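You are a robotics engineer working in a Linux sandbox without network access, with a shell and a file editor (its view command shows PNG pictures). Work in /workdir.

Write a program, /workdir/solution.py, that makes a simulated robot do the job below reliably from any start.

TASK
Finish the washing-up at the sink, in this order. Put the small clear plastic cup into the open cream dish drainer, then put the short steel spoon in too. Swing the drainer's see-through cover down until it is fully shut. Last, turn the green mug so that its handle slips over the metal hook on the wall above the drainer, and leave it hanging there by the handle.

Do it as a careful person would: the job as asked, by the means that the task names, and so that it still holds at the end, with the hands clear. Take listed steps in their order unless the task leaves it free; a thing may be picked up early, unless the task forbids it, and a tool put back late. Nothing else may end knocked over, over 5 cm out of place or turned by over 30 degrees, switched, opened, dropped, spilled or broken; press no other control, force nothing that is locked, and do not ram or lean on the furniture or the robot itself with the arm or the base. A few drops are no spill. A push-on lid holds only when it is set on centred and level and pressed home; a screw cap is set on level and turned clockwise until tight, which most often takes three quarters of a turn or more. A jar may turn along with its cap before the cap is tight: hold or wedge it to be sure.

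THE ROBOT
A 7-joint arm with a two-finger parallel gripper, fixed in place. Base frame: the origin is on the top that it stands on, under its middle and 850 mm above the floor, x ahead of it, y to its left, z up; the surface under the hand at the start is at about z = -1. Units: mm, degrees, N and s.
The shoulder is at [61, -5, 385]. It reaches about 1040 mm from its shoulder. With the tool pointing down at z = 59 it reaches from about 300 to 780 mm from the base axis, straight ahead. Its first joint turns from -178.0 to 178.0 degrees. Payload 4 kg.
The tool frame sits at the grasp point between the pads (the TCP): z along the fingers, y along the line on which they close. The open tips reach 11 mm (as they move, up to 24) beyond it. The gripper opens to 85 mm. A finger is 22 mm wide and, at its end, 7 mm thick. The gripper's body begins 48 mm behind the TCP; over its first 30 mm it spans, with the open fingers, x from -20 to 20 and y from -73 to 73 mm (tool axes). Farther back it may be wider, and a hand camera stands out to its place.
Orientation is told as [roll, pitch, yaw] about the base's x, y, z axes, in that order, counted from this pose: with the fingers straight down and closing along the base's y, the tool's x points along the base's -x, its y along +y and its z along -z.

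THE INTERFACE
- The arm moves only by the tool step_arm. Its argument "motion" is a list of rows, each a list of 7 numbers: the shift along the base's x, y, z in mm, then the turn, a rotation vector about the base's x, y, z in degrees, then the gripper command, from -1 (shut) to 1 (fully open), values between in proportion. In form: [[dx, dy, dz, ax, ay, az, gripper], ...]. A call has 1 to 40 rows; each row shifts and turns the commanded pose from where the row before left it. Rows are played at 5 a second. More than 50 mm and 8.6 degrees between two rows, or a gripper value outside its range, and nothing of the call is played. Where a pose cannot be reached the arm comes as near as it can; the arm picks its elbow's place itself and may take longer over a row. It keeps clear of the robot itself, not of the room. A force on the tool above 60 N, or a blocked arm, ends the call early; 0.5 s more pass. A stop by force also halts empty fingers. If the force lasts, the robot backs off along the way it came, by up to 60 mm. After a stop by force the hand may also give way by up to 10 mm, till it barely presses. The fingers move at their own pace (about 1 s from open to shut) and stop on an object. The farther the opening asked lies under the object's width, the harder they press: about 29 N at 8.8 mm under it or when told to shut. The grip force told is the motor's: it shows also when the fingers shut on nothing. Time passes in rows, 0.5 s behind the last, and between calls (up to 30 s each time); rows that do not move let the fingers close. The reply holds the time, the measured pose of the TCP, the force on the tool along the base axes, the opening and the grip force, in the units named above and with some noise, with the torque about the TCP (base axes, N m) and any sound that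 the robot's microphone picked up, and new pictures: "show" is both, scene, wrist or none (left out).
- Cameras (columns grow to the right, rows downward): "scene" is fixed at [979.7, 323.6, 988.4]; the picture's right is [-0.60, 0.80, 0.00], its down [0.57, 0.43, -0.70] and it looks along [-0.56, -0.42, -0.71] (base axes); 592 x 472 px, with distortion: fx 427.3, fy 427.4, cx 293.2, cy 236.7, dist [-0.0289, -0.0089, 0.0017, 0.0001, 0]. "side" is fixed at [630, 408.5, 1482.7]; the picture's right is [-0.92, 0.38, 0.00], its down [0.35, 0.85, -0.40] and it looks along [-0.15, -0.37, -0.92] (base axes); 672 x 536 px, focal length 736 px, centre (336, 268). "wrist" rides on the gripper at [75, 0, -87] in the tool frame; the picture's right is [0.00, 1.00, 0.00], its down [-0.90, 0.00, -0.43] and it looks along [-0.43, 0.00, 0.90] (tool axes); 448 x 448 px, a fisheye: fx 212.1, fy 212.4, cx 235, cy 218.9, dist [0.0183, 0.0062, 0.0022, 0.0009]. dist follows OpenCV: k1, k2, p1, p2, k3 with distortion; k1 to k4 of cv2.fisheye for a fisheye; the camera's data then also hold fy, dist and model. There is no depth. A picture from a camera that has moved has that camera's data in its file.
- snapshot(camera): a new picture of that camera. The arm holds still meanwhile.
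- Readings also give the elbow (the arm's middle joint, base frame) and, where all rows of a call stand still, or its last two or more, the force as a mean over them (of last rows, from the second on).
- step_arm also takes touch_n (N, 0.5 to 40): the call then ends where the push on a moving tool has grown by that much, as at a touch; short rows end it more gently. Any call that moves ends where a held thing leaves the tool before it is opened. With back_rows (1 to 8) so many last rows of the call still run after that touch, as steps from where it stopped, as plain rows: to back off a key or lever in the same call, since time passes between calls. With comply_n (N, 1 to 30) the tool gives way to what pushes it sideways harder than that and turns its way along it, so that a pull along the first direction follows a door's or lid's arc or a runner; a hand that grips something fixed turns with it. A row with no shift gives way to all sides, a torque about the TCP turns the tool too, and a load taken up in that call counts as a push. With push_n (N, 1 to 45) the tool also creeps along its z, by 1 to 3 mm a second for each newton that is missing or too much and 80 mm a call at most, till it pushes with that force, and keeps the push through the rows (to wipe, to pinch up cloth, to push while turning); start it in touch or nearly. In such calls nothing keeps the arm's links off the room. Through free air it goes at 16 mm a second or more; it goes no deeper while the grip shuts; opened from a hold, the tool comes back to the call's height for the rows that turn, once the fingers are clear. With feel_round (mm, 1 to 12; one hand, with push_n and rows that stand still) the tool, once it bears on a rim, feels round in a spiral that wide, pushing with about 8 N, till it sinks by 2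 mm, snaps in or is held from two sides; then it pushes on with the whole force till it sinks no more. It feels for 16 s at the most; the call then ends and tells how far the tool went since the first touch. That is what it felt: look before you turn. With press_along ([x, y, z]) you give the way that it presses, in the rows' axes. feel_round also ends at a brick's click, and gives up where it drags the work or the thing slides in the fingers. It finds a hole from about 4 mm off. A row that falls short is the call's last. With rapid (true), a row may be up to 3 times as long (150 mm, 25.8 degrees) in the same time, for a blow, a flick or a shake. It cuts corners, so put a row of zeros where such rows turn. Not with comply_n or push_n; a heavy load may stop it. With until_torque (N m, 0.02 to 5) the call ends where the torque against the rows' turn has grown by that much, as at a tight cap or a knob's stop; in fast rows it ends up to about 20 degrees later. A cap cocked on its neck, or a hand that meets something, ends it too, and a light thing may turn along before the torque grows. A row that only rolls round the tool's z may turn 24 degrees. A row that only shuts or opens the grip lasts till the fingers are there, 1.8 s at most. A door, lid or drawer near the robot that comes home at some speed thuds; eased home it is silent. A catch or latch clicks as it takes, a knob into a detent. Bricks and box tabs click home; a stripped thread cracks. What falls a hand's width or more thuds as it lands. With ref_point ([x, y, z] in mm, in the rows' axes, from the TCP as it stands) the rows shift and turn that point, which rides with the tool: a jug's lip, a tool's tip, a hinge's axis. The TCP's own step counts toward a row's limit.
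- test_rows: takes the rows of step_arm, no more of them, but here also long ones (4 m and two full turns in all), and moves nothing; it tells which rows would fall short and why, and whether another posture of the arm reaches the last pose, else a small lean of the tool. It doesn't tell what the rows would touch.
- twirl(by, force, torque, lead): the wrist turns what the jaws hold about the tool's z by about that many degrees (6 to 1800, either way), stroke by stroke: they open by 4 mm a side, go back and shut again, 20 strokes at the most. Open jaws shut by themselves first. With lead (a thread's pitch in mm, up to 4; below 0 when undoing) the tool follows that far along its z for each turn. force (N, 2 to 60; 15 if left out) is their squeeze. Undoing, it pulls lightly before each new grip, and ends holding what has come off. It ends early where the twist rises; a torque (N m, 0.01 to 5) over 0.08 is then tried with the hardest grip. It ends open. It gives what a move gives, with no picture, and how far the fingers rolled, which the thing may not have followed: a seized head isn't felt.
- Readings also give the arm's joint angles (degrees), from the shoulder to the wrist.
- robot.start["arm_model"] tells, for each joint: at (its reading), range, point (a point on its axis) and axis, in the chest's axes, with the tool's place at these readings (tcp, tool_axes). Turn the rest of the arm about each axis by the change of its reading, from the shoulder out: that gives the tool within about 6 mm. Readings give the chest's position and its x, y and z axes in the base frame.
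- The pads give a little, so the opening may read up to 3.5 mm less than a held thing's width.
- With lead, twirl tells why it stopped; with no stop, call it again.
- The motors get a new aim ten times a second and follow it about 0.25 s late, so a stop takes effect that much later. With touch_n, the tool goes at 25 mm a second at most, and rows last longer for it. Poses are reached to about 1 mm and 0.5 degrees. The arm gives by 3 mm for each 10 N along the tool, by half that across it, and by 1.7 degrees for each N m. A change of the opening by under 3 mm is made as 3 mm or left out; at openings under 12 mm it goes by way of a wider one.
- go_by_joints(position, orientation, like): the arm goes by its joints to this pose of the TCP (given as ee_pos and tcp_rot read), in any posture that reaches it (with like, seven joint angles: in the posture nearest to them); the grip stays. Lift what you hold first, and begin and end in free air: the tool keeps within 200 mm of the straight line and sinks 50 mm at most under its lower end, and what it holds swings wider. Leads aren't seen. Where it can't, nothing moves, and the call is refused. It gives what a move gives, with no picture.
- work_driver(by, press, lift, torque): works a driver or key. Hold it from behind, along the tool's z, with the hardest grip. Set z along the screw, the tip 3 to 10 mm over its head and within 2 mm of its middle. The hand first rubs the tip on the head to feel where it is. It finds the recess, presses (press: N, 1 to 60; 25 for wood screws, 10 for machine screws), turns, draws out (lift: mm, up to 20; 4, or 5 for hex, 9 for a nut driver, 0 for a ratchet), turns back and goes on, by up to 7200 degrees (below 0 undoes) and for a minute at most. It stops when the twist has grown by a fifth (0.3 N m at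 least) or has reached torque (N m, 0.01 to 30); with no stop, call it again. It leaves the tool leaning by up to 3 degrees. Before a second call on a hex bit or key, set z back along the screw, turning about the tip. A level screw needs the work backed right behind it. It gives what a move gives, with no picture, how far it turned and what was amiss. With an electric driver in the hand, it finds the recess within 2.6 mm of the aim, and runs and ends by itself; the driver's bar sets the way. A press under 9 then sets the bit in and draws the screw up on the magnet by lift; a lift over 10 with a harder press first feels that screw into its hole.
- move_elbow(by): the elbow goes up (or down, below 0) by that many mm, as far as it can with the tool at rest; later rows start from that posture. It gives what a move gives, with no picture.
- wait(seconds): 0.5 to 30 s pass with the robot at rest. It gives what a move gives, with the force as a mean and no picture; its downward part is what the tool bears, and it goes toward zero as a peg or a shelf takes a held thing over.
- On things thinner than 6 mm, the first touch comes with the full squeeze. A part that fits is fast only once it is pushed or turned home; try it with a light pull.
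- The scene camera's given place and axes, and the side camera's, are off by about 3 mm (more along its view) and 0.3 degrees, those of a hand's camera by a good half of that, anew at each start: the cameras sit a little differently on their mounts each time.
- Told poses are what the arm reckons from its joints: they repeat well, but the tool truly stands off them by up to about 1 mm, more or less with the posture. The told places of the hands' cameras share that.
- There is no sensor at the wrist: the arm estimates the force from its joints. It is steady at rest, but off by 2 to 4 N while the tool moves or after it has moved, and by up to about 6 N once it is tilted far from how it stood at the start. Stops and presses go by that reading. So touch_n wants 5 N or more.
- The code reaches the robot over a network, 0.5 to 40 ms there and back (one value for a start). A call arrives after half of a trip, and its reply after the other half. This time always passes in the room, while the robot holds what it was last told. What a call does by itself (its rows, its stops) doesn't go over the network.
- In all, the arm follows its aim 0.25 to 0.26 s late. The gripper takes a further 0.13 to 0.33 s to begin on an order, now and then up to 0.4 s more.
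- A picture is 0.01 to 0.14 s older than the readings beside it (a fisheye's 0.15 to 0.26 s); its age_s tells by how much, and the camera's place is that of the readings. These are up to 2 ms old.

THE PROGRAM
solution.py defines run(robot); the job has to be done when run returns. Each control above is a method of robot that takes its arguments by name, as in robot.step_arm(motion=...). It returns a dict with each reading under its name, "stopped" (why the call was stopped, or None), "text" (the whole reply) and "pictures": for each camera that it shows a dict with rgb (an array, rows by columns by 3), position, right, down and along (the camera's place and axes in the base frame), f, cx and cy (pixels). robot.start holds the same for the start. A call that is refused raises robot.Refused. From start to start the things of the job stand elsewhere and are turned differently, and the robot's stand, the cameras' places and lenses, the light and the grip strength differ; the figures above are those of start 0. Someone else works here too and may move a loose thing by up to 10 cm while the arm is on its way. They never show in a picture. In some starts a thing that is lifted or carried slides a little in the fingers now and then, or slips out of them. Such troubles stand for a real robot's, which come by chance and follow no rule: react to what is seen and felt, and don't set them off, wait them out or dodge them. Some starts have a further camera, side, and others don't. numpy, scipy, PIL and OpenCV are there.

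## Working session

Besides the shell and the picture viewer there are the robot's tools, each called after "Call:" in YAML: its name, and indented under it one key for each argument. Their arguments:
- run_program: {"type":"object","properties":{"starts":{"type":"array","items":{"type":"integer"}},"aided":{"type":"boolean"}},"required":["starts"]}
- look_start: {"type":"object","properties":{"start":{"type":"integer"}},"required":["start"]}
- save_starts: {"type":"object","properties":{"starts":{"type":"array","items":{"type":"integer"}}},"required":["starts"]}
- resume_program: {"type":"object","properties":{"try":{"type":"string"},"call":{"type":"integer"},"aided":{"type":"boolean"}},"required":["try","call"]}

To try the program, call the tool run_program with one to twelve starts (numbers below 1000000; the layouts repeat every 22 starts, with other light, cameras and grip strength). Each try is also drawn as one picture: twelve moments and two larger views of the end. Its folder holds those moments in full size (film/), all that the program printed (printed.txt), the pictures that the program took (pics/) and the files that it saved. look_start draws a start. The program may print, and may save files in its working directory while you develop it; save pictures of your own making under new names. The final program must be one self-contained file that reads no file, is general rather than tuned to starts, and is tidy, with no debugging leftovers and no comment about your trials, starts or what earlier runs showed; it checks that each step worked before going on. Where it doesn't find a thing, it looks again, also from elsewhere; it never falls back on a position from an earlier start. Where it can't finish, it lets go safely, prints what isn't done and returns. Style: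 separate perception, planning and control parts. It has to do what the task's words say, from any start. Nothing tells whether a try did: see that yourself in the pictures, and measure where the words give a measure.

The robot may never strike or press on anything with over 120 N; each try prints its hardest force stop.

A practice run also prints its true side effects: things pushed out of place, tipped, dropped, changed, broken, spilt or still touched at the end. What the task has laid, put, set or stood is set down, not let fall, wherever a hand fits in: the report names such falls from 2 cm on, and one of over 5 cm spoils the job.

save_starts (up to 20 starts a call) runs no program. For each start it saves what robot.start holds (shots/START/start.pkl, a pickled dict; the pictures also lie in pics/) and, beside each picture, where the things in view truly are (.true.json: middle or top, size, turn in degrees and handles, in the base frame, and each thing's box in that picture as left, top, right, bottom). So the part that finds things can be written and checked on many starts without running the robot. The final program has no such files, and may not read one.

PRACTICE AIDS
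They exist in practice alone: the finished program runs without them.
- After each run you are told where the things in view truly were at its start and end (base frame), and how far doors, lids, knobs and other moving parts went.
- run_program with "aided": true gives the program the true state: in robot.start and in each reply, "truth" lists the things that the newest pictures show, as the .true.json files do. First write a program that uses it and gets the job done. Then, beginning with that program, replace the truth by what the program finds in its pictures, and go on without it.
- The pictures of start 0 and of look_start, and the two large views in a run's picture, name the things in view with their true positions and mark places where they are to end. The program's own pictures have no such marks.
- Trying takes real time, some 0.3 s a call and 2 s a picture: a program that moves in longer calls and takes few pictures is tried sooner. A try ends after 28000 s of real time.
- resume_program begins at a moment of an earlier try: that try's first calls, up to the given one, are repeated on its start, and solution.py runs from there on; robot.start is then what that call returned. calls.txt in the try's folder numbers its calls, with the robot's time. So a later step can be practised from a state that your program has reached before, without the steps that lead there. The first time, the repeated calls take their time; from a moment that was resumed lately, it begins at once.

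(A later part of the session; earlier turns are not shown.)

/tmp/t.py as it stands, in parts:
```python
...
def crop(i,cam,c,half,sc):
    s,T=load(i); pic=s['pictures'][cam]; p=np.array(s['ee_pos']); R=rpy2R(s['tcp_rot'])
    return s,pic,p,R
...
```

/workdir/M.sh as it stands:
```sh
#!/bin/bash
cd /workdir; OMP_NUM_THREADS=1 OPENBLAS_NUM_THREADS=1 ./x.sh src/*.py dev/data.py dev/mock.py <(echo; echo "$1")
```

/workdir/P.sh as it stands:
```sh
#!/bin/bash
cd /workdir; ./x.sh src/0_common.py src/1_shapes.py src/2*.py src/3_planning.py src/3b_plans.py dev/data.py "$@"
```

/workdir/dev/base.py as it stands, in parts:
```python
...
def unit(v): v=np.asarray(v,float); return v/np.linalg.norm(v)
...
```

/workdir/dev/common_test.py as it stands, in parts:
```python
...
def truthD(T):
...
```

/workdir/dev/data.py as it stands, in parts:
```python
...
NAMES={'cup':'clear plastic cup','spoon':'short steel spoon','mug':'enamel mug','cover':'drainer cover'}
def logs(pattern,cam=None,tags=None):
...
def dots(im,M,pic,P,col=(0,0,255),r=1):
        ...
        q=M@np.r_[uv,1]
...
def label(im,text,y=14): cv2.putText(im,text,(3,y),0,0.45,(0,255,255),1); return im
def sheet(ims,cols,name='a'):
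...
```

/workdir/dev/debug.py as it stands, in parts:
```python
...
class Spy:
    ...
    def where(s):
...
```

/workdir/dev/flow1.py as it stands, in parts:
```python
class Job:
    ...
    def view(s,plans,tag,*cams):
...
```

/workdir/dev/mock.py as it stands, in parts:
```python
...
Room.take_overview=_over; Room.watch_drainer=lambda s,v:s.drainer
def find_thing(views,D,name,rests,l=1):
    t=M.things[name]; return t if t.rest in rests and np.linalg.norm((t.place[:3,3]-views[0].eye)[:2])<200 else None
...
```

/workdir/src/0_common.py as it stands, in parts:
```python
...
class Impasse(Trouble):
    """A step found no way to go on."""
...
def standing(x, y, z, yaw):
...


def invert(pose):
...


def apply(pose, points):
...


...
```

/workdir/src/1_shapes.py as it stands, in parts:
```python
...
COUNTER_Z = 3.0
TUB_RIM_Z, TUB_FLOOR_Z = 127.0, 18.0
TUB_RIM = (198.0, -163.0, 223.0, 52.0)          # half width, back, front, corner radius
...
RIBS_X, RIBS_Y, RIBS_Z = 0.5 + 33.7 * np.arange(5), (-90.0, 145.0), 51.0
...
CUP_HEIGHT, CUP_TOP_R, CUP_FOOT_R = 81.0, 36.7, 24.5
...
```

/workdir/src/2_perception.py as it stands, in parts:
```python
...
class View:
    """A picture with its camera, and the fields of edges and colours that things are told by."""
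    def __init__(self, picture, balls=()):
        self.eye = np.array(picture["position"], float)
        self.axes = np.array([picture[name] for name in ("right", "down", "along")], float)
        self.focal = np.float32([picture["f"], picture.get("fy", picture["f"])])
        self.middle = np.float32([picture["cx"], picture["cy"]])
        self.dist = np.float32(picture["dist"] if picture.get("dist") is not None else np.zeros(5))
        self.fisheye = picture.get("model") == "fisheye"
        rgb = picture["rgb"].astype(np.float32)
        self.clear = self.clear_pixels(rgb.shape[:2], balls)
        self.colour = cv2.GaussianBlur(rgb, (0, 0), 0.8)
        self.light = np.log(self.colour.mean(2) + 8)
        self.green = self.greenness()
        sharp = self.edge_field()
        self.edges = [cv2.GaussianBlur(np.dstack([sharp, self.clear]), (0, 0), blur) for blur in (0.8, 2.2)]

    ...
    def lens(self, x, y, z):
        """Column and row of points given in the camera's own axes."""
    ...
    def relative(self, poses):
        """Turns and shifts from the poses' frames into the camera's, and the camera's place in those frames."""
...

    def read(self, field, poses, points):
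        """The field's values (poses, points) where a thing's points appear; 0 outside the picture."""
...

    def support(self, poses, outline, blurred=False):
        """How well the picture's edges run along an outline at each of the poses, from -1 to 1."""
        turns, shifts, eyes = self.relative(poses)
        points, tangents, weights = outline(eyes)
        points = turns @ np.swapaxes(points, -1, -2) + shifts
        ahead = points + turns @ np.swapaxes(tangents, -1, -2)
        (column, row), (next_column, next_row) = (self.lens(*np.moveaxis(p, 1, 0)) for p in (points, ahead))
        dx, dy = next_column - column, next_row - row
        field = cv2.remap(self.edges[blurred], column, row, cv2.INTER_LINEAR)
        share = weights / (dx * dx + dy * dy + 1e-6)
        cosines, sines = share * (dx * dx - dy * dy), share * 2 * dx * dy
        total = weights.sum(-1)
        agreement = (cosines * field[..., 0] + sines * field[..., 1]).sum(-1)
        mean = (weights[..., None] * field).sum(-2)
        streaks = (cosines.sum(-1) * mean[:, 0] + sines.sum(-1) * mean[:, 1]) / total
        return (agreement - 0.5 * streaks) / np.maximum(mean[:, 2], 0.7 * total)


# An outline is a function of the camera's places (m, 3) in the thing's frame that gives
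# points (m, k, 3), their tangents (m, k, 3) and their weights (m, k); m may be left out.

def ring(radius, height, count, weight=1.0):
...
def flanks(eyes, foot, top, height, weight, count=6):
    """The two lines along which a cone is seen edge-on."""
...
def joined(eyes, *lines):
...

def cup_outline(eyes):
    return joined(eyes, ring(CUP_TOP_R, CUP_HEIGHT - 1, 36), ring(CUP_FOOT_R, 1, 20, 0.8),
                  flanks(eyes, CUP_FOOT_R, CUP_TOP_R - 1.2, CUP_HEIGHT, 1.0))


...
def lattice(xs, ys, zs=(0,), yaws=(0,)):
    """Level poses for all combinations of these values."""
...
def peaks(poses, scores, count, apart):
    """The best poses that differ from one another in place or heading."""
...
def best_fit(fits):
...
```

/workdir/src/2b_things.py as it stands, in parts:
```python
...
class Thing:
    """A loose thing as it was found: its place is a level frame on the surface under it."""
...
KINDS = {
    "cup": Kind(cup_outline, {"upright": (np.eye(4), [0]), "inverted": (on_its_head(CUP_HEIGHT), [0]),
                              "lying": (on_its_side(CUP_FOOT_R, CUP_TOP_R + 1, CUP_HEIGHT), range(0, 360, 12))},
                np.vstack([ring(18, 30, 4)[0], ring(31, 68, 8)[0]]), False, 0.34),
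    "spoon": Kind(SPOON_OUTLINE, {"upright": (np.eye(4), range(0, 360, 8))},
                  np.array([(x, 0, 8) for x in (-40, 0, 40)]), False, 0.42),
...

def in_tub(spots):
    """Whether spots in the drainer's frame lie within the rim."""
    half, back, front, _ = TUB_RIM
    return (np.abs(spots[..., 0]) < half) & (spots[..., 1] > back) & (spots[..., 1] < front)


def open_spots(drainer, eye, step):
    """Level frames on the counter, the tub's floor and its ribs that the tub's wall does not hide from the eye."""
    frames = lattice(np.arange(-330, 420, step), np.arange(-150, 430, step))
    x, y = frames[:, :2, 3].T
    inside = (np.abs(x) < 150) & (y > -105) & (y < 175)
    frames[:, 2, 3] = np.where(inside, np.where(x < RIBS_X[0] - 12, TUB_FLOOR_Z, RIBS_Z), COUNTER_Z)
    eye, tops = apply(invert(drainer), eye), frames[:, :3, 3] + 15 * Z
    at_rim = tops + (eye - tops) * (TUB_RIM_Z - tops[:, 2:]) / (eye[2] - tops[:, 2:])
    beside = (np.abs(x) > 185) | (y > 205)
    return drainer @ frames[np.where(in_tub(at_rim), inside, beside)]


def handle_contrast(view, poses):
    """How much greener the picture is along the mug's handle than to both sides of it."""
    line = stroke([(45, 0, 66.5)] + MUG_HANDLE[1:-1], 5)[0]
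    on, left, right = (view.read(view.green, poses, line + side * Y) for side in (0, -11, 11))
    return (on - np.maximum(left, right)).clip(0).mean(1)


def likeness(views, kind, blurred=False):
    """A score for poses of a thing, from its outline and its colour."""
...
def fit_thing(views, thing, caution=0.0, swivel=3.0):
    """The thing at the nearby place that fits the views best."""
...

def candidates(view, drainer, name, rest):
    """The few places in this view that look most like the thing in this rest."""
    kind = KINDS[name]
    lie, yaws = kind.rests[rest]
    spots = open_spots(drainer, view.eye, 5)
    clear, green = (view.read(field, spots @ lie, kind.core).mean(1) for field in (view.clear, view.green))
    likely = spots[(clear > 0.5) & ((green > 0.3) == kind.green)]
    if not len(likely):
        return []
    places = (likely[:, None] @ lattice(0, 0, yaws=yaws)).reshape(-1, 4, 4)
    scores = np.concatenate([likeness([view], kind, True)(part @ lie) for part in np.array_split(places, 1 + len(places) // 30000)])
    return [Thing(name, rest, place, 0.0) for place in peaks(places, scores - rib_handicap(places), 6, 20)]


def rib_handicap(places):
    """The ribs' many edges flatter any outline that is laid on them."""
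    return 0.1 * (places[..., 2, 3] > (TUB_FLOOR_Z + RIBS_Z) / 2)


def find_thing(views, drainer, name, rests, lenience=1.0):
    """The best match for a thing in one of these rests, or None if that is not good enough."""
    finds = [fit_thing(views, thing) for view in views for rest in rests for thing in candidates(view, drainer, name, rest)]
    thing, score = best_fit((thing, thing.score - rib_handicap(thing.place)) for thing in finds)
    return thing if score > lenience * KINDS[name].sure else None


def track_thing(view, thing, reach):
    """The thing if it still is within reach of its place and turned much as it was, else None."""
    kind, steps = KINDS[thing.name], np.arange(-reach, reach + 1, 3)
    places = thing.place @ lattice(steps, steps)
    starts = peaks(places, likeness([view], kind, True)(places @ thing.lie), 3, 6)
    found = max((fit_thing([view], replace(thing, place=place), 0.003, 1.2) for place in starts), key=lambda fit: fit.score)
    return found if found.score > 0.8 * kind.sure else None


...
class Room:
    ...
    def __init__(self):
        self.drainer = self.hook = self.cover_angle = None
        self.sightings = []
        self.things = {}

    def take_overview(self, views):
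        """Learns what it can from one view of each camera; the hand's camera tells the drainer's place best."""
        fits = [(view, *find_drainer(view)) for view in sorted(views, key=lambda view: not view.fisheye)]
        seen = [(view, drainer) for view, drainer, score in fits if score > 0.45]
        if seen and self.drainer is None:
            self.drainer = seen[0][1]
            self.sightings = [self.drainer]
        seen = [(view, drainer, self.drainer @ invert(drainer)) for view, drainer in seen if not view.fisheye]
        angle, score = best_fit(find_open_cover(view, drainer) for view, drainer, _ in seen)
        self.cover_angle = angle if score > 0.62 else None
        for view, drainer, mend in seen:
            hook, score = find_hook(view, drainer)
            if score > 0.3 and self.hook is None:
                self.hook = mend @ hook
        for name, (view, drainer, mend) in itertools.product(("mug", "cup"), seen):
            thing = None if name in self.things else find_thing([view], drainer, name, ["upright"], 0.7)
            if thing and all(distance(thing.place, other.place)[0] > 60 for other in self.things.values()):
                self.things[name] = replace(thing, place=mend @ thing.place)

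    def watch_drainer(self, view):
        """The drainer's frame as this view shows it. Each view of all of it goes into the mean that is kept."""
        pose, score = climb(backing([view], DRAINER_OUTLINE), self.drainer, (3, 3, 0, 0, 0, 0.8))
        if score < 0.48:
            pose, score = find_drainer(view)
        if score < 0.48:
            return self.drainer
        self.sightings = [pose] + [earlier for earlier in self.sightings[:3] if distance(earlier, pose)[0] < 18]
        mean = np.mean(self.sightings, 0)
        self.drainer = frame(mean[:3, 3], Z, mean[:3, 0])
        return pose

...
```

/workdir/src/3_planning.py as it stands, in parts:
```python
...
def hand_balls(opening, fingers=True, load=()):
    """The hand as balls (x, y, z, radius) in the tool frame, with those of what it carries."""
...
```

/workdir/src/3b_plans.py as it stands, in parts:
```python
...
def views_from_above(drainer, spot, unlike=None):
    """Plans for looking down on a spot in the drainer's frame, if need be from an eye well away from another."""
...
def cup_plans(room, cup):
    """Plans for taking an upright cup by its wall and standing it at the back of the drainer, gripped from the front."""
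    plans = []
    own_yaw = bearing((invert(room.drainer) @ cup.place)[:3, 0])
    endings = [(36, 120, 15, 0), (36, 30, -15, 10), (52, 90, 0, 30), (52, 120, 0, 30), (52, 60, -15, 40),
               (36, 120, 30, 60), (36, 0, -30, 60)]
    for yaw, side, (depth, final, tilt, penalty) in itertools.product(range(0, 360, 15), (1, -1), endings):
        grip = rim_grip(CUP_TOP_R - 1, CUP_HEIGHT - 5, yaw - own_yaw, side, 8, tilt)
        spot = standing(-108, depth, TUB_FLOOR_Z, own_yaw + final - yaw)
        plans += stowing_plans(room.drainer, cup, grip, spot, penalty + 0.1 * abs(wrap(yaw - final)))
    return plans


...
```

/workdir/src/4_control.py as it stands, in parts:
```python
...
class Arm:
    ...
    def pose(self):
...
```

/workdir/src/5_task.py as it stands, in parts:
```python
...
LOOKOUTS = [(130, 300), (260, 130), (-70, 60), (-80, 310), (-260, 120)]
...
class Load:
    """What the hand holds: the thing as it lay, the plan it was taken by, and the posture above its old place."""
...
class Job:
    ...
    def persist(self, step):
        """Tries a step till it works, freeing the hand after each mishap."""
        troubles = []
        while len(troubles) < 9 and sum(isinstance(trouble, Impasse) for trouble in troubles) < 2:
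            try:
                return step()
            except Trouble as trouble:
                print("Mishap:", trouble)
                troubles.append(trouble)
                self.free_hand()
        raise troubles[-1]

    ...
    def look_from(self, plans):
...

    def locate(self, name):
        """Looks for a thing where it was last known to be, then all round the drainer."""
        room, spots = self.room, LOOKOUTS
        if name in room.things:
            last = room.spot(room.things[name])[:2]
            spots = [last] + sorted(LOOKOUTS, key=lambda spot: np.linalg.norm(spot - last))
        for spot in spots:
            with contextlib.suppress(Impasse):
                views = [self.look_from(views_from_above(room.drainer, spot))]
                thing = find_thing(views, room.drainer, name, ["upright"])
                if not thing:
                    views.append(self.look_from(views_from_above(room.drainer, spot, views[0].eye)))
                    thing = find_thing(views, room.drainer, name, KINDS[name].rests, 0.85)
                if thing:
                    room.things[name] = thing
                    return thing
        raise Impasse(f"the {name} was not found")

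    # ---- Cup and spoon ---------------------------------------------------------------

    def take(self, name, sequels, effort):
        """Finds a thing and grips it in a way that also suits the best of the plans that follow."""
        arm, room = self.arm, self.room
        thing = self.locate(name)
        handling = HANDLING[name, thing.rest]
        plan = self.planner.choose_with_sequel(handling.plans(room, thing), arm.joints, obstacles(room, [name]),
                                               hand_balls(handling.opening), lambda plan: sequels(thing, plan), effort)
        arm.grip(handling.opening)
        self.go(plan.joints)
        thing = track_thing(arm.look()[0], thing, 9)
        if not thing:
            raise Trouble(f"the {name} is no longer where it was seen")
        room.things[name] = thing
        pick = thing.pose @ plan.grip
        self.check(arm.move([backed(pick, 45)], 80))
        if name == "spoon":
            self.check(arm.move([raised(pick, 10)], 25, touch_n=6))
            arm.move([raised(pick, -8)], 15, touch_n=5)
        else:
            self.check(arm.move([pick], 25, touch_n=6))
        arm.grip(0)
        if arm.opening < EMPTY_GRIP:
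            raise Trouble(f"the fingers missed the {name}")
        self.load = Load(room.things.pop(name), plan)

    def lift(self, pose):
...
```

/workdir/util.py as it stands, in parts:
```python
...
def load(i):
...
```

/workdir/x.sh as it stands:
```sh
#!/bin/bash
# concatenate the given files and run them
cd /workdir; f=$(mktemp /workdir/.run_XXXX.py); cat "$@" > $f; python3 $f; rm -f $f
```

```bash
cd /workdir && python3 - <<'E'
def sub(f,a,b):
    s=open(f).read(); assert s.count(a)==1,(f,a,s.count(a)); open(f,'w').write(s.replace(a,b))
sub('src/3b_plans.py','(36, 120, 30, 60), (36, 0, -30, 60)]','(36, 120, 30, 110), (36, 0, -30, 110)]')
sub('src/2_perception.py','''def cup_outline(eyes):
    return joined(eyes, ring(CUP_TOP_R, CUP_HEIGHT - 1, 36), ring(CUP_FOOT_R, 1, 20, 0.8),
                  flanks(eyes, CUP_FOOT_R, CUP_TOP_R - 1.2, CUP_HEIGHT, 1.0))
''','''def foreshortened(eyes, line):
    """A ring that counts for less the more it is seen edge-on, as its halves then fall together."""
    points, tangents, weights = line
    facing = np.abs(unit(eyes - points.mean(0))[:, 2:])
    return points, tangents, weights * np.clip(0.35 + facing, 0, 1)


def cup_outline(eyes):
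    rings = ring(CUP_TOP_R, CUP_HEIGHT - 1, 36), ring(CUP_FOOT_R, 1, 20, 0.8)
    return joined(eyes, *(foreshortened(eyes, line) for line in rings),
                  flanks(eyes, CUP_FOOT_R, CUP_TOP_R - 1.2, CUP_HEIGHT, 1.0))
''')
s=open('src/2b_things.py').read()
a=s.index('def open_spots('); b=s.index('def handle_contrast(')
s=s[:a]+'''def off_wall(spots):
    """How far spots in the drainer's frame lie outside the tub's wall at their height; below 0 they are inside."""
    half, back, front, _ = TUB_RIM
    inset = np.interp(spots[..., 2], (0, TUB_RIM_Z), (32, 16))
    return np.maximum.reduce([np.abs(spots[..., 0]) - half, back - spots[..., 1], spots[..., 1] - front]) + inset


def open_spots(drainer, view, step):
    """Level frames on the counter, the tub's floor and its ribs on which the camera has a good view."""
    frames = lattice(np.arange(-330, 420, step), np.arange(-150, 410, step))
    x, y = frames[:, :2, 3].T
    inside = (np.abs(x) < 150) & (y > -105) & (y < 175)
    frames[:, 2, 3] = np.where(inside, np.where(x < RIBS_X[0] - 12, TUB_FLOOR_Z, RIBS_Z), COUNTER_Z)
    eye, tops = apply(invert(drainer), view.eye), frames[:, :3, 3] + 15 * Z
    at_rim = tops + (eye - tops) * (TUB_RIM_Z - tops[:, 2:]) / (eye[2] - tops[:, 2:])
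    beside = (np.abs(x) > 185) | (y > 205)
    near = np.hypot(x - eye[0], y - eye[1]) < (HAND_CAMERA_RANGE if view.fisheye else np.inf)
    return drainer @ frames[near & np.where(in_tub(at_rim), inside, beside)]


def has_room(drainer, poses, kind, others):
    """Whether a thing at each of these poses would be clear of the tub's wall and of the other vessels."""
    points = kind.core @ poses[:, :3, :3].transpose(0, 2, 1) + poses[:, None, :3, 3]
    sides = off_wall(apply(invert(drainer), points))
    free = (sides > 0).all(1) | (sides < 0).all(1)
    for other in others:
        free &= np.linalg.norm((points - apply(other.pose, 40 * Z))[..., :2], axis=-1).min(1) > 22
        free &= np.linalg.norm((points.mean(1) - apply(other.pose, 40 * Z))[:, :2], axis=-1) > 38
    return free


'''+s[b:]
a=s.index('def candidates('); b=s.index('def rib_handicap(')
s=s[:a]+'''def candidates(view, drainer, name, rest, others=()):
    """The few places in this view that look most like the thing in this rest."""
    kind = KINDS[name]
    lie, yaws = kind.rests[rest]
    spots = open_spots(drainer, view, 5)
    clear, green = (view.read(field, spots @ lie, kind.core).mean(1) for field in (view.clear, view.green))
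    places = (spots[(clear > 0.7) & ((green > 0.3) == kind.green), None] @ lattice(0, 0, yaws=yaws)).reshape(-1, 4, 4)
    parts = np.array_split(places, 1 + len(places) // 30000)
    parts = [part for part in (part[has_room(drainer, part @ lie, kind, others)] for part in parts) if len(part)]
    if not parts:
        return []
    places, scores = np.concatenate(parts), np.concatenate([likeness([view], kind, True)(part @ lie) for part in parts])
    return [Thing(name, rest, place, 0.0) for place in peaks(places, scores - rib_handicap(places), 6, 20)]


'''+s[b:]
s=s.replace('''

def in_tub(spots):''','''HAND_CAMERA_RANGE = 240.0


def in_tub(spots):''')
open('src/2b_things.py','w').write(s)
E
sed -n 46,56p src/2b_things.py
cat > dev/c3.py <<'E'
import sys
def centre(t): return apply(t.pose,dict(cup=(0,0,40.5),spoon=(0,0,4),mug=(15.5,0,39))[t.name])
def mkview(e):
    hb=hand_balls(e['w']); hb[:,:3]=apply(e['tool'],hb[:,:3]); return View(e['pic'],hb)
def others_of(e,v,D,name):
    if name=='mug': return []
    fs=[fit_thing([v],t) for t in candidates(v,D,'mug','upright')]; m=max(fs,key=lambda f:f.score,default=None)
    o=[m] if m and m.score>.55 else []
    if name=='spoon' and NAMES['cup'] in e['T']:
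        c=e['T'][NAMES['cup']]['centre']; o.append(Thing('cup','upright',standing(c[0],c[1],c[2]-40,0),0))
    return o
def survey(name,pattern,rests,top=8):
    rows=[]
    for e in logs(pattern,'wrist'):
        if 'locate.look_from' not in e['tag'] or NAMES[name] not in e['T'] or 'hang' in e['tag'] and name!='mug': continue
        v=mkview(e); D=truthD(e['T']); c=np.array(e['T'][NAMES[name]]['centre'],float); o=others_of(e,v,D,name)
        fs=[fit_thing([v],t) for r in rests for t in candidates(v,D,name,r,o)]
        tr=[f.score-rib_handicap(f.place) for f in fs if np.linalg.norm(centre(f)-c)<9]
        fa=[(f.score-rib_handicap(f.place),f) for f in fs if np.linalg.norm(centre(f)-c)>40]
        near=np.linalg.norm((c-v.eye)[:2]); b=max(fa,key=lambda x:x[0]) if fa else (0,None)
        rows.append((e['id'].split(':put')[0].replace('start',''),near,max(tr,default=0),b[0],b[1] and (b[1].rest,apply(invert(D),b[1].place[:3,3]).round().astype(int).tolist())))
    print(name,rests,len(rows))
    print(' true(near)',' '.join('%.2f'%x for x in sorted(r[2] for r in rows if r[1]<200 and r[2]>0)))
    if 'upright' in rests: print(' low true:',[(r[0],round(r[2],2),int(r[1])) for r in rows if r[1]<200 and r[2]<KINDS[name].sure])
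    for r in sorted(rows,key=lambda r:-r[3])[:top]: print('  false %.2f true %.2f'%(r[3],r[2]),r[0],r[4])
E
echo "survey('cup','01[78]_*',['upright']); survey('cup','018_*',['inverted'],4); survey('cup','018_*',['lying'])" > /tmp/a.py; echo "survey('spoon','01[78]_*',['upright'])" > /tmp/b.py
(OMP_NUM_THREADS=1 ./P.sh dev/c3.py /tmp/a.py > /tmp/a.txt 2>&1 & OMP_NUM_THREADS=1 ./P.sh dev/c3.py /tmp/b.py > /tmp/b.txt 2>&1; wait); cat /tmp/a.txt /tmp/b.txt
```

```text
    "spoon": Kind(SPOON_OUTLINE, {"upright": (np.eye(4), range(0, 360, 8))},
                  np.array([(x, 0, 8) for x in (-40, 0, 40)]), False, 0.42),
    "mug": Kind(mug_outline, {"upright": (np.eye(4), range(0, 360, 8)), "inverted": (on_its_head(MUG_HEIGHT), range(0, 360, 8)),
                              "lying left": (on_its_side(MUG_BODY_R, MUG_R + 2, MUG_HEIGHT, 58), range(0, 360, 8)),
                              "lying right": (on_its_side(MUG_BODY_R, MUG_R + 2, MUG_HEIGHT, -58), range(0, 360, 8))},
                ring(31, 68, 12)[0], True, 0.62),
}
HAND_CAMERA_RANGE = 240.0


def in_tub(spots):
cup ['upright'] 124
 true(near) 0.29 0.31 0.31 0.32 0.33 0.33 0.34 0.36 0.37 0.37 0.38 0.38 0.38 0.39 0.39 0.42 0.43 0.44 0.44 0.44 0.45 0.46 0.46 0.46 0.46 0.47 0.47 0.47 0.47 0.48 0.48 0.48 0.49 0.51 0.51 0.51 0.51 0.52 0.53 0.53 0.53 0.54 0.54 0.54 0.54 0.55 0.55 0.56 0.57
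 low true: [('017_9:4', 0, 91), ('017_9:5', 0, 148), ('017_9:6', 0, 78), ('017_9:7', 0, 118), ('018_30:6', 0, 58), ('018_30:7', 0, 117), ('018_31:29', np.float64(0.29), 185), ('018_34:2', np.float64(0.31), 29), ('018_34:18', 0, 170), ('018_34:19', np.float64(0.31), 167), ('018_34:26', np.float64(0.33), 43), ('018_34:30', 0, 166), ('018_34:31', np.float64(0.33), 167), ('018_35:2', np.float64(0.32), 175), ('018_36:7', 0, 190)]
  false 0.35 true 0.53 017_16:2 ('upright', [181, 270, 3])
  false 0.32 true 0.00 018_30:14 ('upright', [201, 375, 3])
  false 0.31 true 0.46 018_37:0 ('upright', [208, 103, 3])
  false 0.29 true 0.00 017_14:4 ('upright', [63, 326, 3])
  false 0.29 true 0.00 018_34:13 ('upright', [325, 386, 3])
  false 0.29 true 0.43 017_16:0 ('upright', [221, 11, 3])
  false 0.28 true 0.00 018_31:10 ('upright', [113, 328, 3])
  false 0.28 true 0.00 017_16:5 ('upright', [55, 332, 3])
cup ['inverted'] 89
 true(near) 
  false 0.36 true 0.00 018_31:24 ('inverted', [374, 380, 3])
  false 0.32 true 0.00 018_30:11 ('inverted', [375, 381, 3])
  false 0.30 true 0.00 018_37:5 ('inverted', [347, 268, 3])
  false 0.30 true 0.00 018_34:13 ('inverted', [385, 388, 3])
cup ['lying'] 89
 true(near) 0.43 0.47
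  false 0.51 true 0.00 018_31:19 ('lying', [-228, 242, 3])
  false 0.43 true 0.00 018_30:13 ('lying', [-228, 258, 3])
  false 0.42 true 0.00 018_34:30 ('lying', [-170, 265, 3])
  false 0.42 true 0.00 018_35:1 ('lying', [214, 105, 3])
  false 0.41 true 0.00 018_36:7 ('lying', [-37, 12, 18])
  false 0.41 true 0.00 018_34:18 ('lying', [-168, 263, 3])
  false 0.40 true 0.00 018_31:18 ('lying', [-255, 126, 3])
  false 0.40 true 0.00 018_31:30 ('lying', [-254, 125, 3])
spoon ['upright'] 124
 true(near) 0.32 0.36 0.39 0.40 0.41 0.41 0.41 0.41 0.41 0.42 0.42 0.44 0.44 0.44 0.44 0.44 0.45 0.45 0.45 0.45 0.45 0.45 0.46 0.46 0.46 0.46 0.46 0.47 0.47 0.48 0.48 0.48 0.49 0.50 0.50 0.50 0.50 0.50 0.51 0.51 0.51 0.51 0.53 0.53 0.53 0.53 0.53 0.54 0.54 0.55 0.55 0.55 0.60 0.61 0.62
 low true: [('017_0:0', np.float64(0.41), 187), ('017_0:2', 0, 183), ('017_10:0', np.float64(0.41), 98), ('017_10:3', np.float64(0.4), 39), ('017_11:0', np.float64(0.41), 131), ('017_11:2', np.float64(0.39), 133), ('017_14:0', np.float64(0.41), 133), ('017_14:3', np.float64(0.41), 37), ('017_14:4', np.float64(0.42), 77), ('018_30:4', 0, 157), ('018_30:10', 0, 38), ('018_30:13', 0, 113), ('018_30:15', np.float64(0.32), 1), ('018_31:10', 0, 136), ('018_31:22', 0, 137), ('018_37:10', np.float64(0.36), 1)]
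  false 0.41 true 0.50 018_30:16 ('upright', [9, 208, 3])
  false 0.40 true 0.53 018_36:0 ('upright', [46, 352, 3])
  false 0.39 true 0.61 018_36:7 ('upright', [-77, 342, 3])
  false 0.39 true 0.00 018_34:30 ('upright', [10, 255, 3])
  false 0.38 true 0.46 017_13:0 ('upright', [48, 353, 3])
  false 0.38 true 0.55 018_30:14 ('upright', [8, 212, 3])
  false 0.37 true 0.00 018_34:31 ('upright', [-105, 306, 3])
  false 0.36 true 0.00 018_34:19 ('upright', [-101, 309, 3])
```

```bash
cd /workdir && cat > dev/c4.py <<'E'
def draw(e,f,text):
    v=mkview(e); im,M=crop(e['pic'],centre(f),62,240); eyes=np.float32([apply(invert(f.pose),v.eye)]); P,T,W=KINDS[f.name].outline(eyes)
    P=P[0] if P.ndim==3 else P; W=W[0] if W.ndim==2 else W
    dots(im,M,e['pic'],apply(f.pose,P[W>0.1][::2])); return label(im,text)
def best(eid,name,rests,true):
    run,k=eid.split(':'); e=list(logs(run.replace('_','_start')))[int(k)]; v=mkview(e); D=truthD(e['T']); c=np.array(e['T'][NAMES[name]]['centre'],float); o=others_of(e,v,D,name)
    fs=[fit_thing([v],t) for r in rests for t in candidates(v,D,name,r,o)]
    fs=[f for f in fs if (np.linalg.norm(centre(f)-c)<25)==true]
    if not fs: fs=[Thing(name,'upright',standing(c[0],c[1],18,0),0)]
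    f=max(fs,key=lambda f:f.score-rib_handicap(f.place)); return draw(e,f,f'{eid} {"T" if true else "F"} {f.rest[:3]} {f.score:.2f}')
E
cat > /tmp/a.py <<'E'
U=['upright']
ims=[best(i,'spoon',U,True) for i in ('017_10:3','017_14:3','018_30:15','018_37:10','017_11:2','018_36:7')]
ims+=[best(i,'spoon',U,False) for i in ('018_30:16','018_36:0','018_36:7','018_34:30','017_13:0','018_34:31')]
ims+=[best(i,'cup',U,True) for i in ('018_34:2','018_34:26','018_35:2')]+[best(i,'cup',U,False) for i in ('017_16:2','018_30:14','018_37:0')]
ims+=[best(i,'cup',['lying'],False) for i in ('018_31:19','018_30:13','018_34:30','018_35:1','018_36:7','018_31:18')]
sheet(ims,6)
E
./P.sh dev/c3.py dev/c4.py /tmp/a.py
```

```text
(no output)
```

View /workdir/view/a.png

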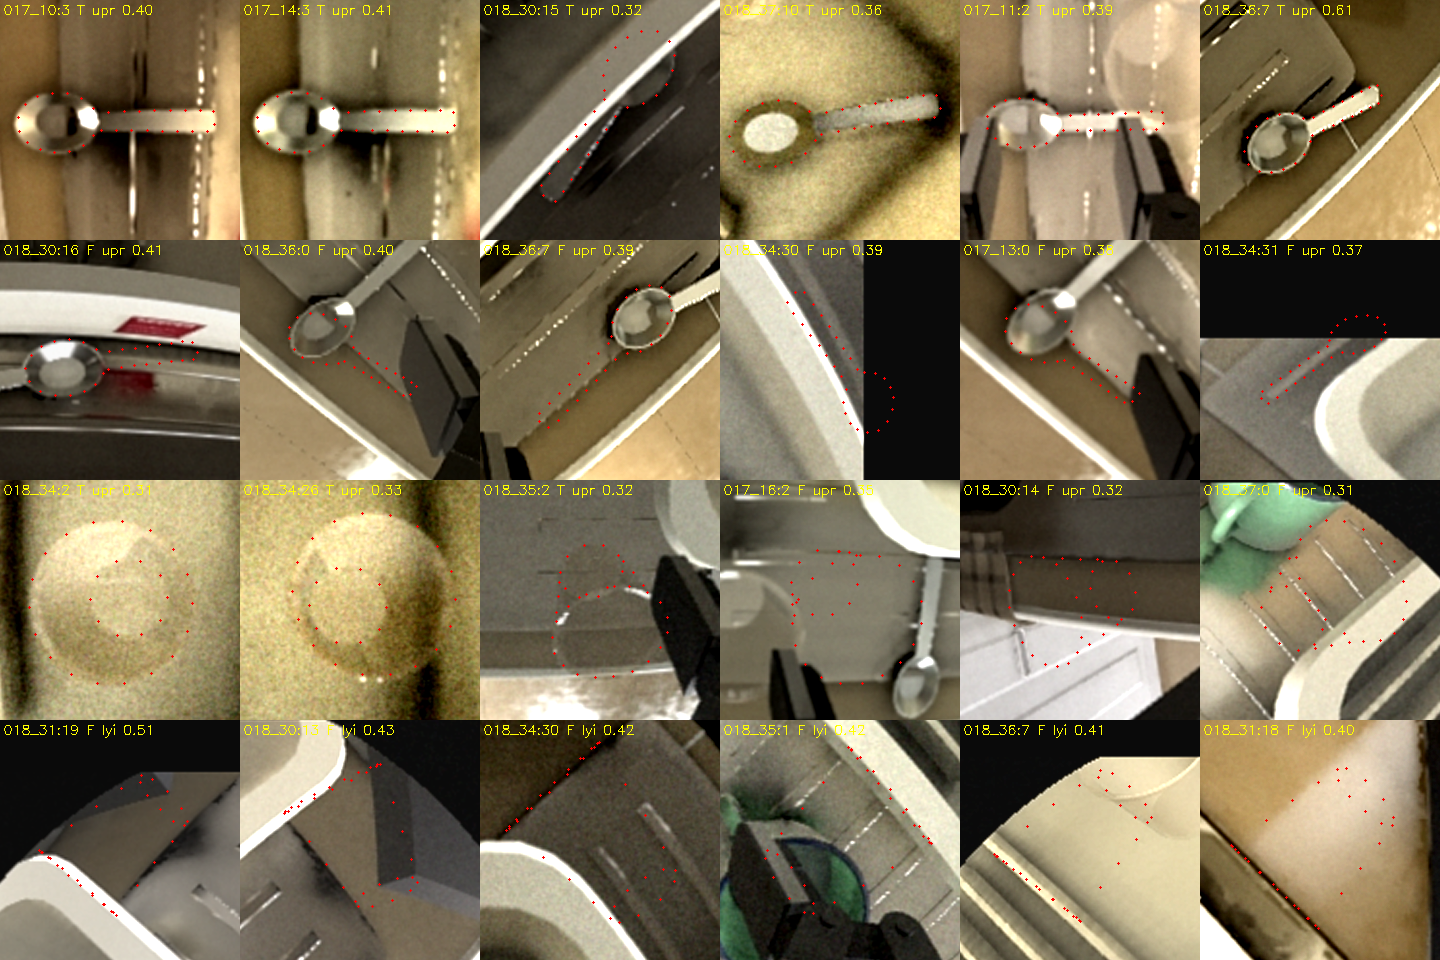

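```bash
cd /workdir && cat > dev/c5.py <<'E'
def feats(v,f):
    poses=f.pose[None]; turns,shifts,eyes=v.relative(poses); P,T,W=KINDS[f.name].outline(eyes)
    P=turns@np.swapaxes(P,-1,-2)+shifts; A=P+turns@np.swapaxes(T,-1,-2)
    (c,r),(c2,r2)=(v.lens(*np.moveaxis(p,1,0)) for p in (P,A)); dx,dy=c2-c,r2-r; F=cv2.remap(v.edges[0],c,r,cv2.INTER_LINEAR)[0]
    n=(dx*dx+dy*dy+1e-6)[0]; co,si=(dx*dx-dy*dy)[0]/n,(2*dx*dy)[0]/n
    return dict(a=co*F[:,0]+si*F[:,1],clear=F[:,2],w=np.ravel(W),co=co,si=si,c=c[0],r=r[0],F=F)
def collect(name,rests,out):
    rows=[]
    for e in logs('01[78]_*','wrist'):
        if 'locate.look_from' not in e['tag'] or NAMES[name] not in e['T'] or 'hang' in e['tag']: continue
        v=mkview(e); D=truthD(e['T']); c=np.array(e['T'][NAMES[name]]['centre'],float); o=others_of(e,v,D,name)
        for r in rests:
            if r!='upright' and '017' in e['id'] and '017_start9' not in e['id']: continue
            for t in candidates(v,D,name,r,o):
                f=fit_thing([v],t); rows.append(dict(id=e['id'].split(':put')[0].replace('start',''),rest=r,d=np.linalg.norm(centre(f)-c),score=f.score,rib=rib_handicap(f.place),near=np.linalg.norm((centre(f)-v.eye)[:2]),**feats(v,f)))
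    pickle.dump(rows,open(out,'wb'))
E
echo "collect('cup',['upright','inverted','lying'],'/tmp/cup.pkl')" > /tmp/a.py; echo "collect('spoon',['upright'],'/tmp/spoon.pkl')" > /tmp/b.py
time (OMP_NUM_THREADS=1 ./P.sh dev/c3.py dev/c5.py /tmp/a.py > /tmp/a.txt 2>&1 & OMP_NUM_THREADS=1 ./P.sh dev/c3.py dev/c5.py /tmp/b.py > /tmp/b.txt 2>&1; wait); cat /tmp/a.txt /tmp/b.txt
cat > /tmp/ev.py <<'E'
import pickle,numpy as np
def groups(r,k):
    n=len(r['a']); idx=np.arange(n)*k//n
    a=np.bincount(idx,r['a']*r['w'],k); c=np.bincount(idx,r['clear']*r['w'],k); w=np.bincount(idx,r['w'],k)
    return a/np.maximum(c,0.5*w+1e-6),w
def spread(r,k,lam):
    g,w=groups(r,k); m=np.average(g,weights=w); return r['score']-r['rib']-lam*np.sqrt(np.average((g-m)**2,weights=w))
def clear(r): return np.average(r['clear'],weights=r['w'])
def low(r,k,q):
    g,w=groups(r,k); o=np.argsort(g); cw=np.cumsum(w[o])/w.sum(); part=np.clip(q-np.r_[0,cw[:-1]],0,w[o]/w.sum()); return 0.5*(r['score']-r['rib'])+0.5*(g[o]*part).sum()/q
S={'now':lambda r:r['score']-r['rib'],'clr':lambda r:(r['score']-r['rib'])*min(1,max(clear(r),.7)/.9),
   'sp8 .5':lambda r:spread(r,8,.5),'sp8 1':lambda r:spread(r,8,1),'sp12 .5':lambda r:spread(r,12,.5),'low8':lambda r:low(r,8,.4),'low12':lambda r:low(r,12,.4),
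   'low8c':lambda r:low(r,8,.4)*min(1,max(clear(r),.7)/.9),'sp8c':lambda r:spread(r,8,.5)*min(1,max(clear(r),.7)/.9)}
for name,rest in (('cup','upright'),('cup','inverted'),('cup','lying'),('spoon','upright')):
    R=[r for r in pickle.load(open(f'/tmp/{name}.pkl','rb')) if r['rest']==rest]; print(name,rest)
    for k,f in S.items():
        T={};F={}
        for r in R:
            if r['d']<9 and r['near']<200 and (rest=='upright' or r['score']>.38): T[r['id']]=max(T.get(r['id'],-1),f(r))
            if r['d']>(70 if name=='spoon' else 40): F[r['id']]=max(F.get(r['id'],-1),f(r))
        t=sorted(T.values()); fa=sorted(F.values())[::-1]
        print(f'  {k:8s} T',' '.join('%.2f'%x for x in t[:8]),'med %.2f'%np.median(t) if t else '','| F',' '.join('%.2f'%x for x in fa[:6]),'med %.2f'%np.median(fa))
E
python3 /tmp/ev.py
```

```text
cup upright
  now      T 0.29 0.31 0.31 0.32 0.32 0.33 0.33 0.34 med 0.46 | F 0.35 0.32 0.31 0.29 0.29 0.29 med 0.23
  clr      T 0.28 0.28 0.31 0.31 0.31 0.33 0.33 0.33 med 0.46 | F 0.35 0.32 0.29 0.28 0.28 0.27 med 0.22
  sp8 .5   T 0.21 0.25 0.25 0.25 0.27 0.27 0.28 0.28 med 0.39 | F 0.26 0.24 0.23 0.22 0.20 0.20 med 0.14
  sp8 1    T 0.13 0.17 0.18 0.18 0.19 0.19 0.21 0.22 med 0.31 | F 0.20 0.17 0.17 0.13 0.13 0.13 med 0.08
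  sp12 .5  T 0.20 0.23 0.24 0.24 0.26 0.26 0.26 0.27 med 0.38 | F 0.24 0.22 0.21 0.20 0.19 0.18 med 0.12
  low8     T 0.20 0.22 0.25 0.26 0.26 0.27 0.28 0.28 med 0.39 | F 0.26 0.24 0.23 0.21 0.21 0.19 med 0.14
  low12    T 0.20 0.23 0.23 0.24 0.25 0.25 0.26 0.26 med 0.38 | F 0.24 0.23 0.19 0.19 0.18 0.17 med 0.12
  low8c    T 0.19 0.20 0.23 0.23 0.25 0.26 0.27 0.28 med 0.39 | F 0.26 0.24 0.21 0.21 0.19 0.19 med 0.14
  sp8c     T 0.21 0.21 0.24 0.25 0.25 0.27 0.27 0.28 med 0.39 | F 0.26 0.23 0.22 0.20 0.20 0.19 med 0.14
cup inverted
  now      T   | F 0.36 0.32 0.30 0.30 0.29 0.27 med 0.21
  clr      T   | F 0.36 0.29 0.28 0.27 0.27 0.27 med 0.20
  sp8 .5   T   | F 0.30 0.25 0.22 0.22 0.21 0.19 med 0.14
  sp8 1    T   | F 0.25 0.17 0.15 0.15 0.13 0.13 med 0.08
  sp12 .5  T   | F 0.30 0.22 0.22 0.21 0.20 0.19 med 0.12
  low8     T   | F 0.31 0.22 0.22 0.20 0.20 0.20 med 0.14
  low12    T   | F 0.31 0.20 0.20 0.19 0.19 0.19 med 0.12
  low8c    T   | F 0.31 0.20 0.20 0.20 0.19 0.19 med 0.14
  sp8c     T   | F 0.30 0.21 0.20 0.19 0.19 0.19 med 0.13
cup lying
  now      T 0.43 0.47 0.47 0.48 0.52 0.54 med 0.48 | F 0.51 0.43 0.42 0.42 0.42 0.41 med 0.33
  clr      T 0.43 0.47 0.47 0.48 0.52 0.54 med 0.48 | F 0.42 0.42 0.41 0.40 0.40 0.40 med 0.32
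  sp8 .5   T 0.36 0.38 0.38 0.43 0.44 0.47 med 0.41 | F 0.33 0.31 0.31 0.30 0.30 0.29 med 0.21
  sp8 1    T 0.25 0.29 0.33 0.36 0.38 0.41 med 0.35 | F 0.24 0.23 0.21 0.20 0.19 0.19 med 0.10
  sp12 .5  T 0.36 0.37 0.40 0.42 0.45 0.46 med 0.41 | F 0.32 0.32 0.30 0.29 0.29 0.27 med 0.19
  low8     T 0.36 0.38 0.39 0.43 0.45 0.47 med 0.41 | F 0.33 0.31 0.31 0.31 0.30 0.30 med 0.21
  low12    T 0.35 0.38 0.40 0.42 0.45 0.46 med 0.41 | F 0.28 0.28 0.28 0.27 0.27 0.26 med 0.19
  low8c    T 0.36 0.38 0.39 0.43 0.45 0.47 med 0.41 | F 0.33 0.30 0.30 0.29 0.28 0.27 med 0.21
  sp8c     T 0.36 0.38 0.38 0.43 0.44 0.47 med 0.41 | F 0.31 0.29 0.28 0.27 0.27 0.26 med 0.20
spoon upright
  now      T 0.32 0.36 0.39 0.40 0.41 0.41 0.41 0.41 med 0.47 | F 0.41 0.39 0.39 0.38 0.37 0.36 med 0.30
  clr      T 0.32 0.32 0.36 0.38 0.40 0.41 0.41 0.41 med 0.46 | F 0.41 0.39 0.38 0.35 0.34 0.34 med 0.29
  sp8 .5   T 0.16 0.27 0.29 0.32 0.33 0.34 0.35 0.35 med 0.42 | F 0.34 0.29 0.27 0.26 0.26 0.26 med 0.20
  sp8 1    T 0.01 0.15 0.20 0.22 0.26 0.27 0.28 0.28 med 0.37 | F 0.27 0.22 0.21 0.20 0.18 0.18 med 0.11
  sp12 .5  T 0.16 0.26 0.29 0.31 0.31 0.32 0.33 0.33 med 0.41 | F 0.32 0.27 0.25 0.25 0.24 0.24 med 0.18
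  low8     T 0.23 0.27 0.32 0.33 0.38 0.40 0.40 0.41 med 0.49 | F 0.40 0.38 0.38 0.37 0.36 0.35 med 0.26
  low12    T 0.22 0.26 0.32 0.34 0.35 0.38 0.38 0.40 med 0.48 | F 0.39 0.34 0.34 0.33 0.33 0.33 med 0.24
  low8c    T 0.22 0.23 0.28 0.32 0.38 0.38 0.40 0.40 med 0.49 | F 0.40 0.38 0.38 0.37 0.36 0.35 med 0.26
  sp8c     T 0.16 0.22 0.28 0.29 0.33 0.34 0.34 0.35 med 0.42 | F 0.34 0.29 0.27 0.26 0.26 0.26 med 0.19
real	3m17.218s
user	5m59.808s
sys	0m6.746s
```

```bash
cd /workdir && python3 - <<'E'
def sub(f,a,b):
    s=open(f).read(); assert s.count(a)==1,(f,a,s.count(a)); open(f,'w').write(s.replace(a,b))
def between(f,a,b,new):
    s=open(f).read(); i=s.index(a); j=s.index(b,i); open(f,'w').write(s[:i]+new+s[j:])
f='src/2_perception.py'
between(f,'    def support(','\n\n# An outline is','''    def probe(self, poses, outline, blurred=False):
        """For an outline's points at each pose: their weights, their weighted directions and the edge field there."""
        turns, shifts, eyes = self.relative(poses)
        points, tangents, weights = outline(eyes)
        points = turns @ np.swapaxes(points, -1, -2) + shifts
        ahead = points + turns @ np.swapaxes(tangents, -1, -2)
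        (column, row), (next_column, next_row) = (self.lens(*np.moveaxis(p, 1, 0)) for p in (points, ahead))
        dx, dy = next_column - column, next_row - row
        share = weights / (dx * dx + dy * dy + 1e-6)
        field = cv2.remap(self.edges[blurred], column, row, cv2.INTER_LINEAR)
        return weights, share * (dx * dx - dy * dy), share * 2 * dx * dy, field

    def support(self, poses, outline, blurred=False):
        """How well the picture's edges run along an outline at each of the poses, from -1 to 1."""
        weights, cosines, sines, field = self.probe(poses, outline, blurred)
        total = weights.sum(-1)
        agreement = (cosines * field[..., 0] + sines * field[..., 1]).sum(-1)
        mean = (weights[..., None] * field).sum(-2)
        streaks = (cosines.sum(-1) * mean[:, 0] + sines.sum(-1) * mean[:, 1]) / total
        return (agreement - 0.5 * streaks) / np.maximum(mean[:, 2], 0.7 * total)

    def patchiness(self, pose, outline):
        """How much the support differs between the stretches of an outline: chance matches rest on a few of them."""
        weights, cosines, sines, field = self.probe(pose[None], outline)
        stretch = np.arange(weights.size) * 12 // weights.size
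        parts = cosines * field[..., 0] + sines * field[..., 1], weights * field[..., 2], weights
        agreement, clear, total = (np.bincount(stretch, part.ravel()) for part in parts)
        return np.sqrt(np.cov(agreement / np.maximum(clear, total / 2 + 1e-6), aweights=total, bias=True))
''')
f='src/2b_things.py'
sub(f,'False, 0.34)','False, 0.27)'); sub(f,'False, 0.42)','False, 0.33)'); sub(f,'True, 0.62)','True, 0.5)')
between(f,'def find_thing(','def track_thing(','''def trust(views, thing):
    """A fitted thing's score, less what chance may have lent it."""
    patchiness = np.mean([view.patchiness(thing.pose, KINDS[thing.name].outline) for view in views])
    return thing.score - 0.55 * patchiness - rib_handicap(thing.place) - 0.07 * (thing.rest != "upright")


def find_thing(views, drainer, name, rests, lenience=1.0, others=()):
    """The best match for a thing in one of these rests, away from the others; None if that is not good enough."""
    finds = [fit_thing(views, thing) for view in views for rest in rests
             for thing in candidates(view, drainer, name, rest, others)]
    thing, score = best_fit((thing, trust(views, thing)) for thing in finds)
    return replace(thing, score=score) if score > lenience * KINDS[name].sure else None


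''')
sub(f,'found.score > 0.8 * kind.sure','found.score > kind.sure')
sub(f,'''        self.things = {}

''','''        self.things = {}
        self.doubts = []

''')
between(f,'        for name, (view, drainer, mend) in itertools.product(("mug", "cup"), seen):','    def watch_drainer(','''        for name in [name for name in ("mug", "cup") if name not in self.things]:
            finds = [(find_thing([view], drainer, name, ["upright"], 0.6, self.vessels(name)), mend)
                     for view, drainer, mend in seen]
            finds = [replace(thing, place=mend @ thing.place) for thing, mend in finds if thing]
            if finds:
                self.things[name] = max(finds, key=lambda thing: thing.score)

    def vessels(self, but):
        return [thing for name, thing in self.things.items() if name not in (but, "spoon")]

    def find(self, views, name, rests, lenience=1.0):
        """Looks for a thing in close views, apart from the vessels about and from finds that came to nothing."""
        mug = name != "mug" and find_thing(views[-1:], self.drainer, "mug", ["upright"])
        if mug:
            self.things["mug"] = mug
        return find_thing(views, self.drainer, name, rests, lenience, self.vessels(name) + self.doubts)

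''')
f='src/5_task.py'
between(f,'    def locate(','    # ---- Cup and spoon','''    def look_round(self, name):
        """Looks for a thing where it was last known to be, then all round the drainer."""
        room, spots = self.room, LOOKOUTS
        if name in room.things:
            last = room.spot(room.things[name])[:2]
            spots = [last] + sorted(LOOKOUTS, key=lambda spot: np.linalg.norm(spot - last))
        for spot in spots:
            with contextlib.suppress(Impasse):
                views = [self.look_from(views_from_above(room.drainer, spot))]
                thing = room.find(views, name, ["upright"])
                if not thing:
                    views.append(self.look_from(views_from_above(room.drainer, spot, views[0].eye)))
                    thing = room.find(views, name, KINDS[name].rests, 0.8)
                if thing:
                    return thing
        return None

    def locate(self, name):
        """Finds a thing; a doubted find counts only if there is no other."""
        thing = self.look_round(name)
        if not thing and self.room.doubts:
            self.room.doubts.clear()
            thing = self.look_round(name)
        if not thing:
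            raise Impasse(f"the {name} was not found")
        self.room.things[name] = thing
        return thing

''')
sub(f,'''        thing = self.locate(name)
        handling =''','''        thing = self.locate(name)
        if thing.score < 1.3 * KINDS[name].sure:
            room.doubts.append(thing)
        handling =''')
sub(f,'''        self.load = Load(room.things.pop(name), plan)
''','''        room.doubts.clear()
        self.load = Load(room.things.pop(name), plan)
''')
sub(f,'''        """Tries a step till it works, freeing the hand after each mishap."""
        troubles = []
''','''        """Tries a step till it works, freeing the hand after each mishap."""
        troubles, self.room.doubts = [], []
''')
sub('src/2_perception.py','''        rgb = picture["rgb"].astype(np.float32)
''','''        self.drainer = None                     # the drainer's frame as this picture shows it, once that is known
        rgb = picture["rgb"].astype(np.float32)
''')
sub('dev/mock.py','def find_thing(views,D,name,rests,l=1):','def find_thing(views,D,name,rests,l=1,o=()):')
E
cat dev/p23.py; cat > dev/c6.py <<'E'
def survey2(name,pattern):
    """replays find on single views and consecutive pairs"""
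    T=[];F=[];prev=None
    for e in logs(pattern,'wrist'):
        if 'locate.look_from' not in e['tag'] or NAMES[name] not in e['T'] or ('hang' in e['tag'])!=(name=='mug'): prev=None; continue
        v=mkview(e); D=truthD(e['T']); c=np.array(e['T'][NAMES[name]]['centre'],float); o=others_of(e,v,D,name)
        t=find_thing([v],D,name,['upright'],0,o); eid=e['id'].split(':put')[0].replace('start','')
        if t: (T if np.linalg.norm(centre(t)-c)<12 else F).append((round(t.score,2),eid,int(np.linalg.norm((c-v.eye)[:2]))))
    print(name,'T',' '.join('%.2f'%x[0] for x in sorted(T))); print('  F',[(float(a),b,c) for a,b,c in sorted(F)[::-1][:5]])
E
echo "survey2('cup','01[78]_*'); survey2('mug','01[78]_*')" > /tmp/a.py; echo "survey2('spoon','01[78]_*')" > /tmp/b.py
time (OMP_NUM_THREADS=1 ./P.sh dev/c3.py dev/c6.py /tmp/a.py > /tmp/a.txt 2>&1 & OMP_NUM_THREADS=1 ./P.sh dev/c3.py dev/c6.py /tmp/b.py > /tmp/b.txt 2>&1; wait); cat /tmp/a.txt /tmp/b.txt
```

```text
for k in KINDS.values(): k.sure=0
for i in range(28):
    V,T,s=startviews(i); TD=truthD(T); out=f'{i:2d}'
    for cam in ('scene','side'):
        if cam not in V: continue
        v=V[cam]; D,sc=find_drainer(v)
        for name in ('mug','cup'):
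            t0=time.time(); f=find_thing([v],D,name,['upright']); t=T.get(NAMES[name])
            if f is None or t is None: out+=f' | {cam} {name} none'; continue
            c=apply(invert(D)@f.pose,dict(cup=(0,0,40.5),spoon=(0,0,4),mug=(15.5,0,39))[name]); d=np.linalg.norm(c-apply(invert(TD),t['centre']))
            ye=wrap(bearing((invert(D)@f.pose)[:3,0])-(t['yaw']-bearing(TD[:3,0])))
            out+=f" | {cam[:2]} {name} {f.score:.2f} d{d:4.0f}"+(f' y{ye:4.0f}' if name=='mug' else '')
    print(out,flush=True)
cup T 0.15 0.19 0.22 0.23 0.24 0.25 0.25 0.25 0.26 0.26 0.27 0.29 0.30 0.31 0.31 0.31 0.32 0.32 0.33 0.34 0.34 0.34 0.35 0.35 0.35 0.35 0.37 0.37 0.38 0.38 0.38 0.38 0.38 0.39 0.39 0.40 0.40 0.41 0.41 0.43 0.43 0.43 0.43 0.43 0.44 0.45 0.45 0.45 0.46 0.47 0.48 0.49 0.49 0.50
  F [(0.21, '018_30:14', 278), (0.19, '017_14:4', 415), (0.17, '018_34:25', 414), (0.17, '018_34:13', 424), (0.17, '017_9:8', 379)]
mug T 0.69 0.71 0.71 0.73 0.77 0.77 0.80 0.82 0.83 0.83 0.83 0.84 0.90 0.91 0.91 0.92 0.92 0.99 1.00
  F []
spoon T 0.20 0.25 0.28 0.30 0.30 0.31 0.32 0.32 0.33 0.33 0.33 0.35 0.35 0.35 0.36 0.37 0.37 0.37 0.37 0.38 0.38 0.39 0.39 0.39 0.40 0.40 0.40 0.40 0.41 0.41 0.42 0.42 0.42 0.43 0.43 0.44 0.44 0.44 0.45 0.45 0.46 0.46 0.46 0.47 0.47 0.48 0.49 0.49 0.50 0.51 0.51 0.51 0.52 0.55 0.58 0.59
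  F [(0.24, '018_30:10', 38), (0.23, '018_31:14', 372), (0.22, '018_37:2', 253), (0.22, '018_34:30', 452), (0.22, '018_31:2', 273)]
real	3m34.285s
user	4m13.268s
sys	0m8.770s
```

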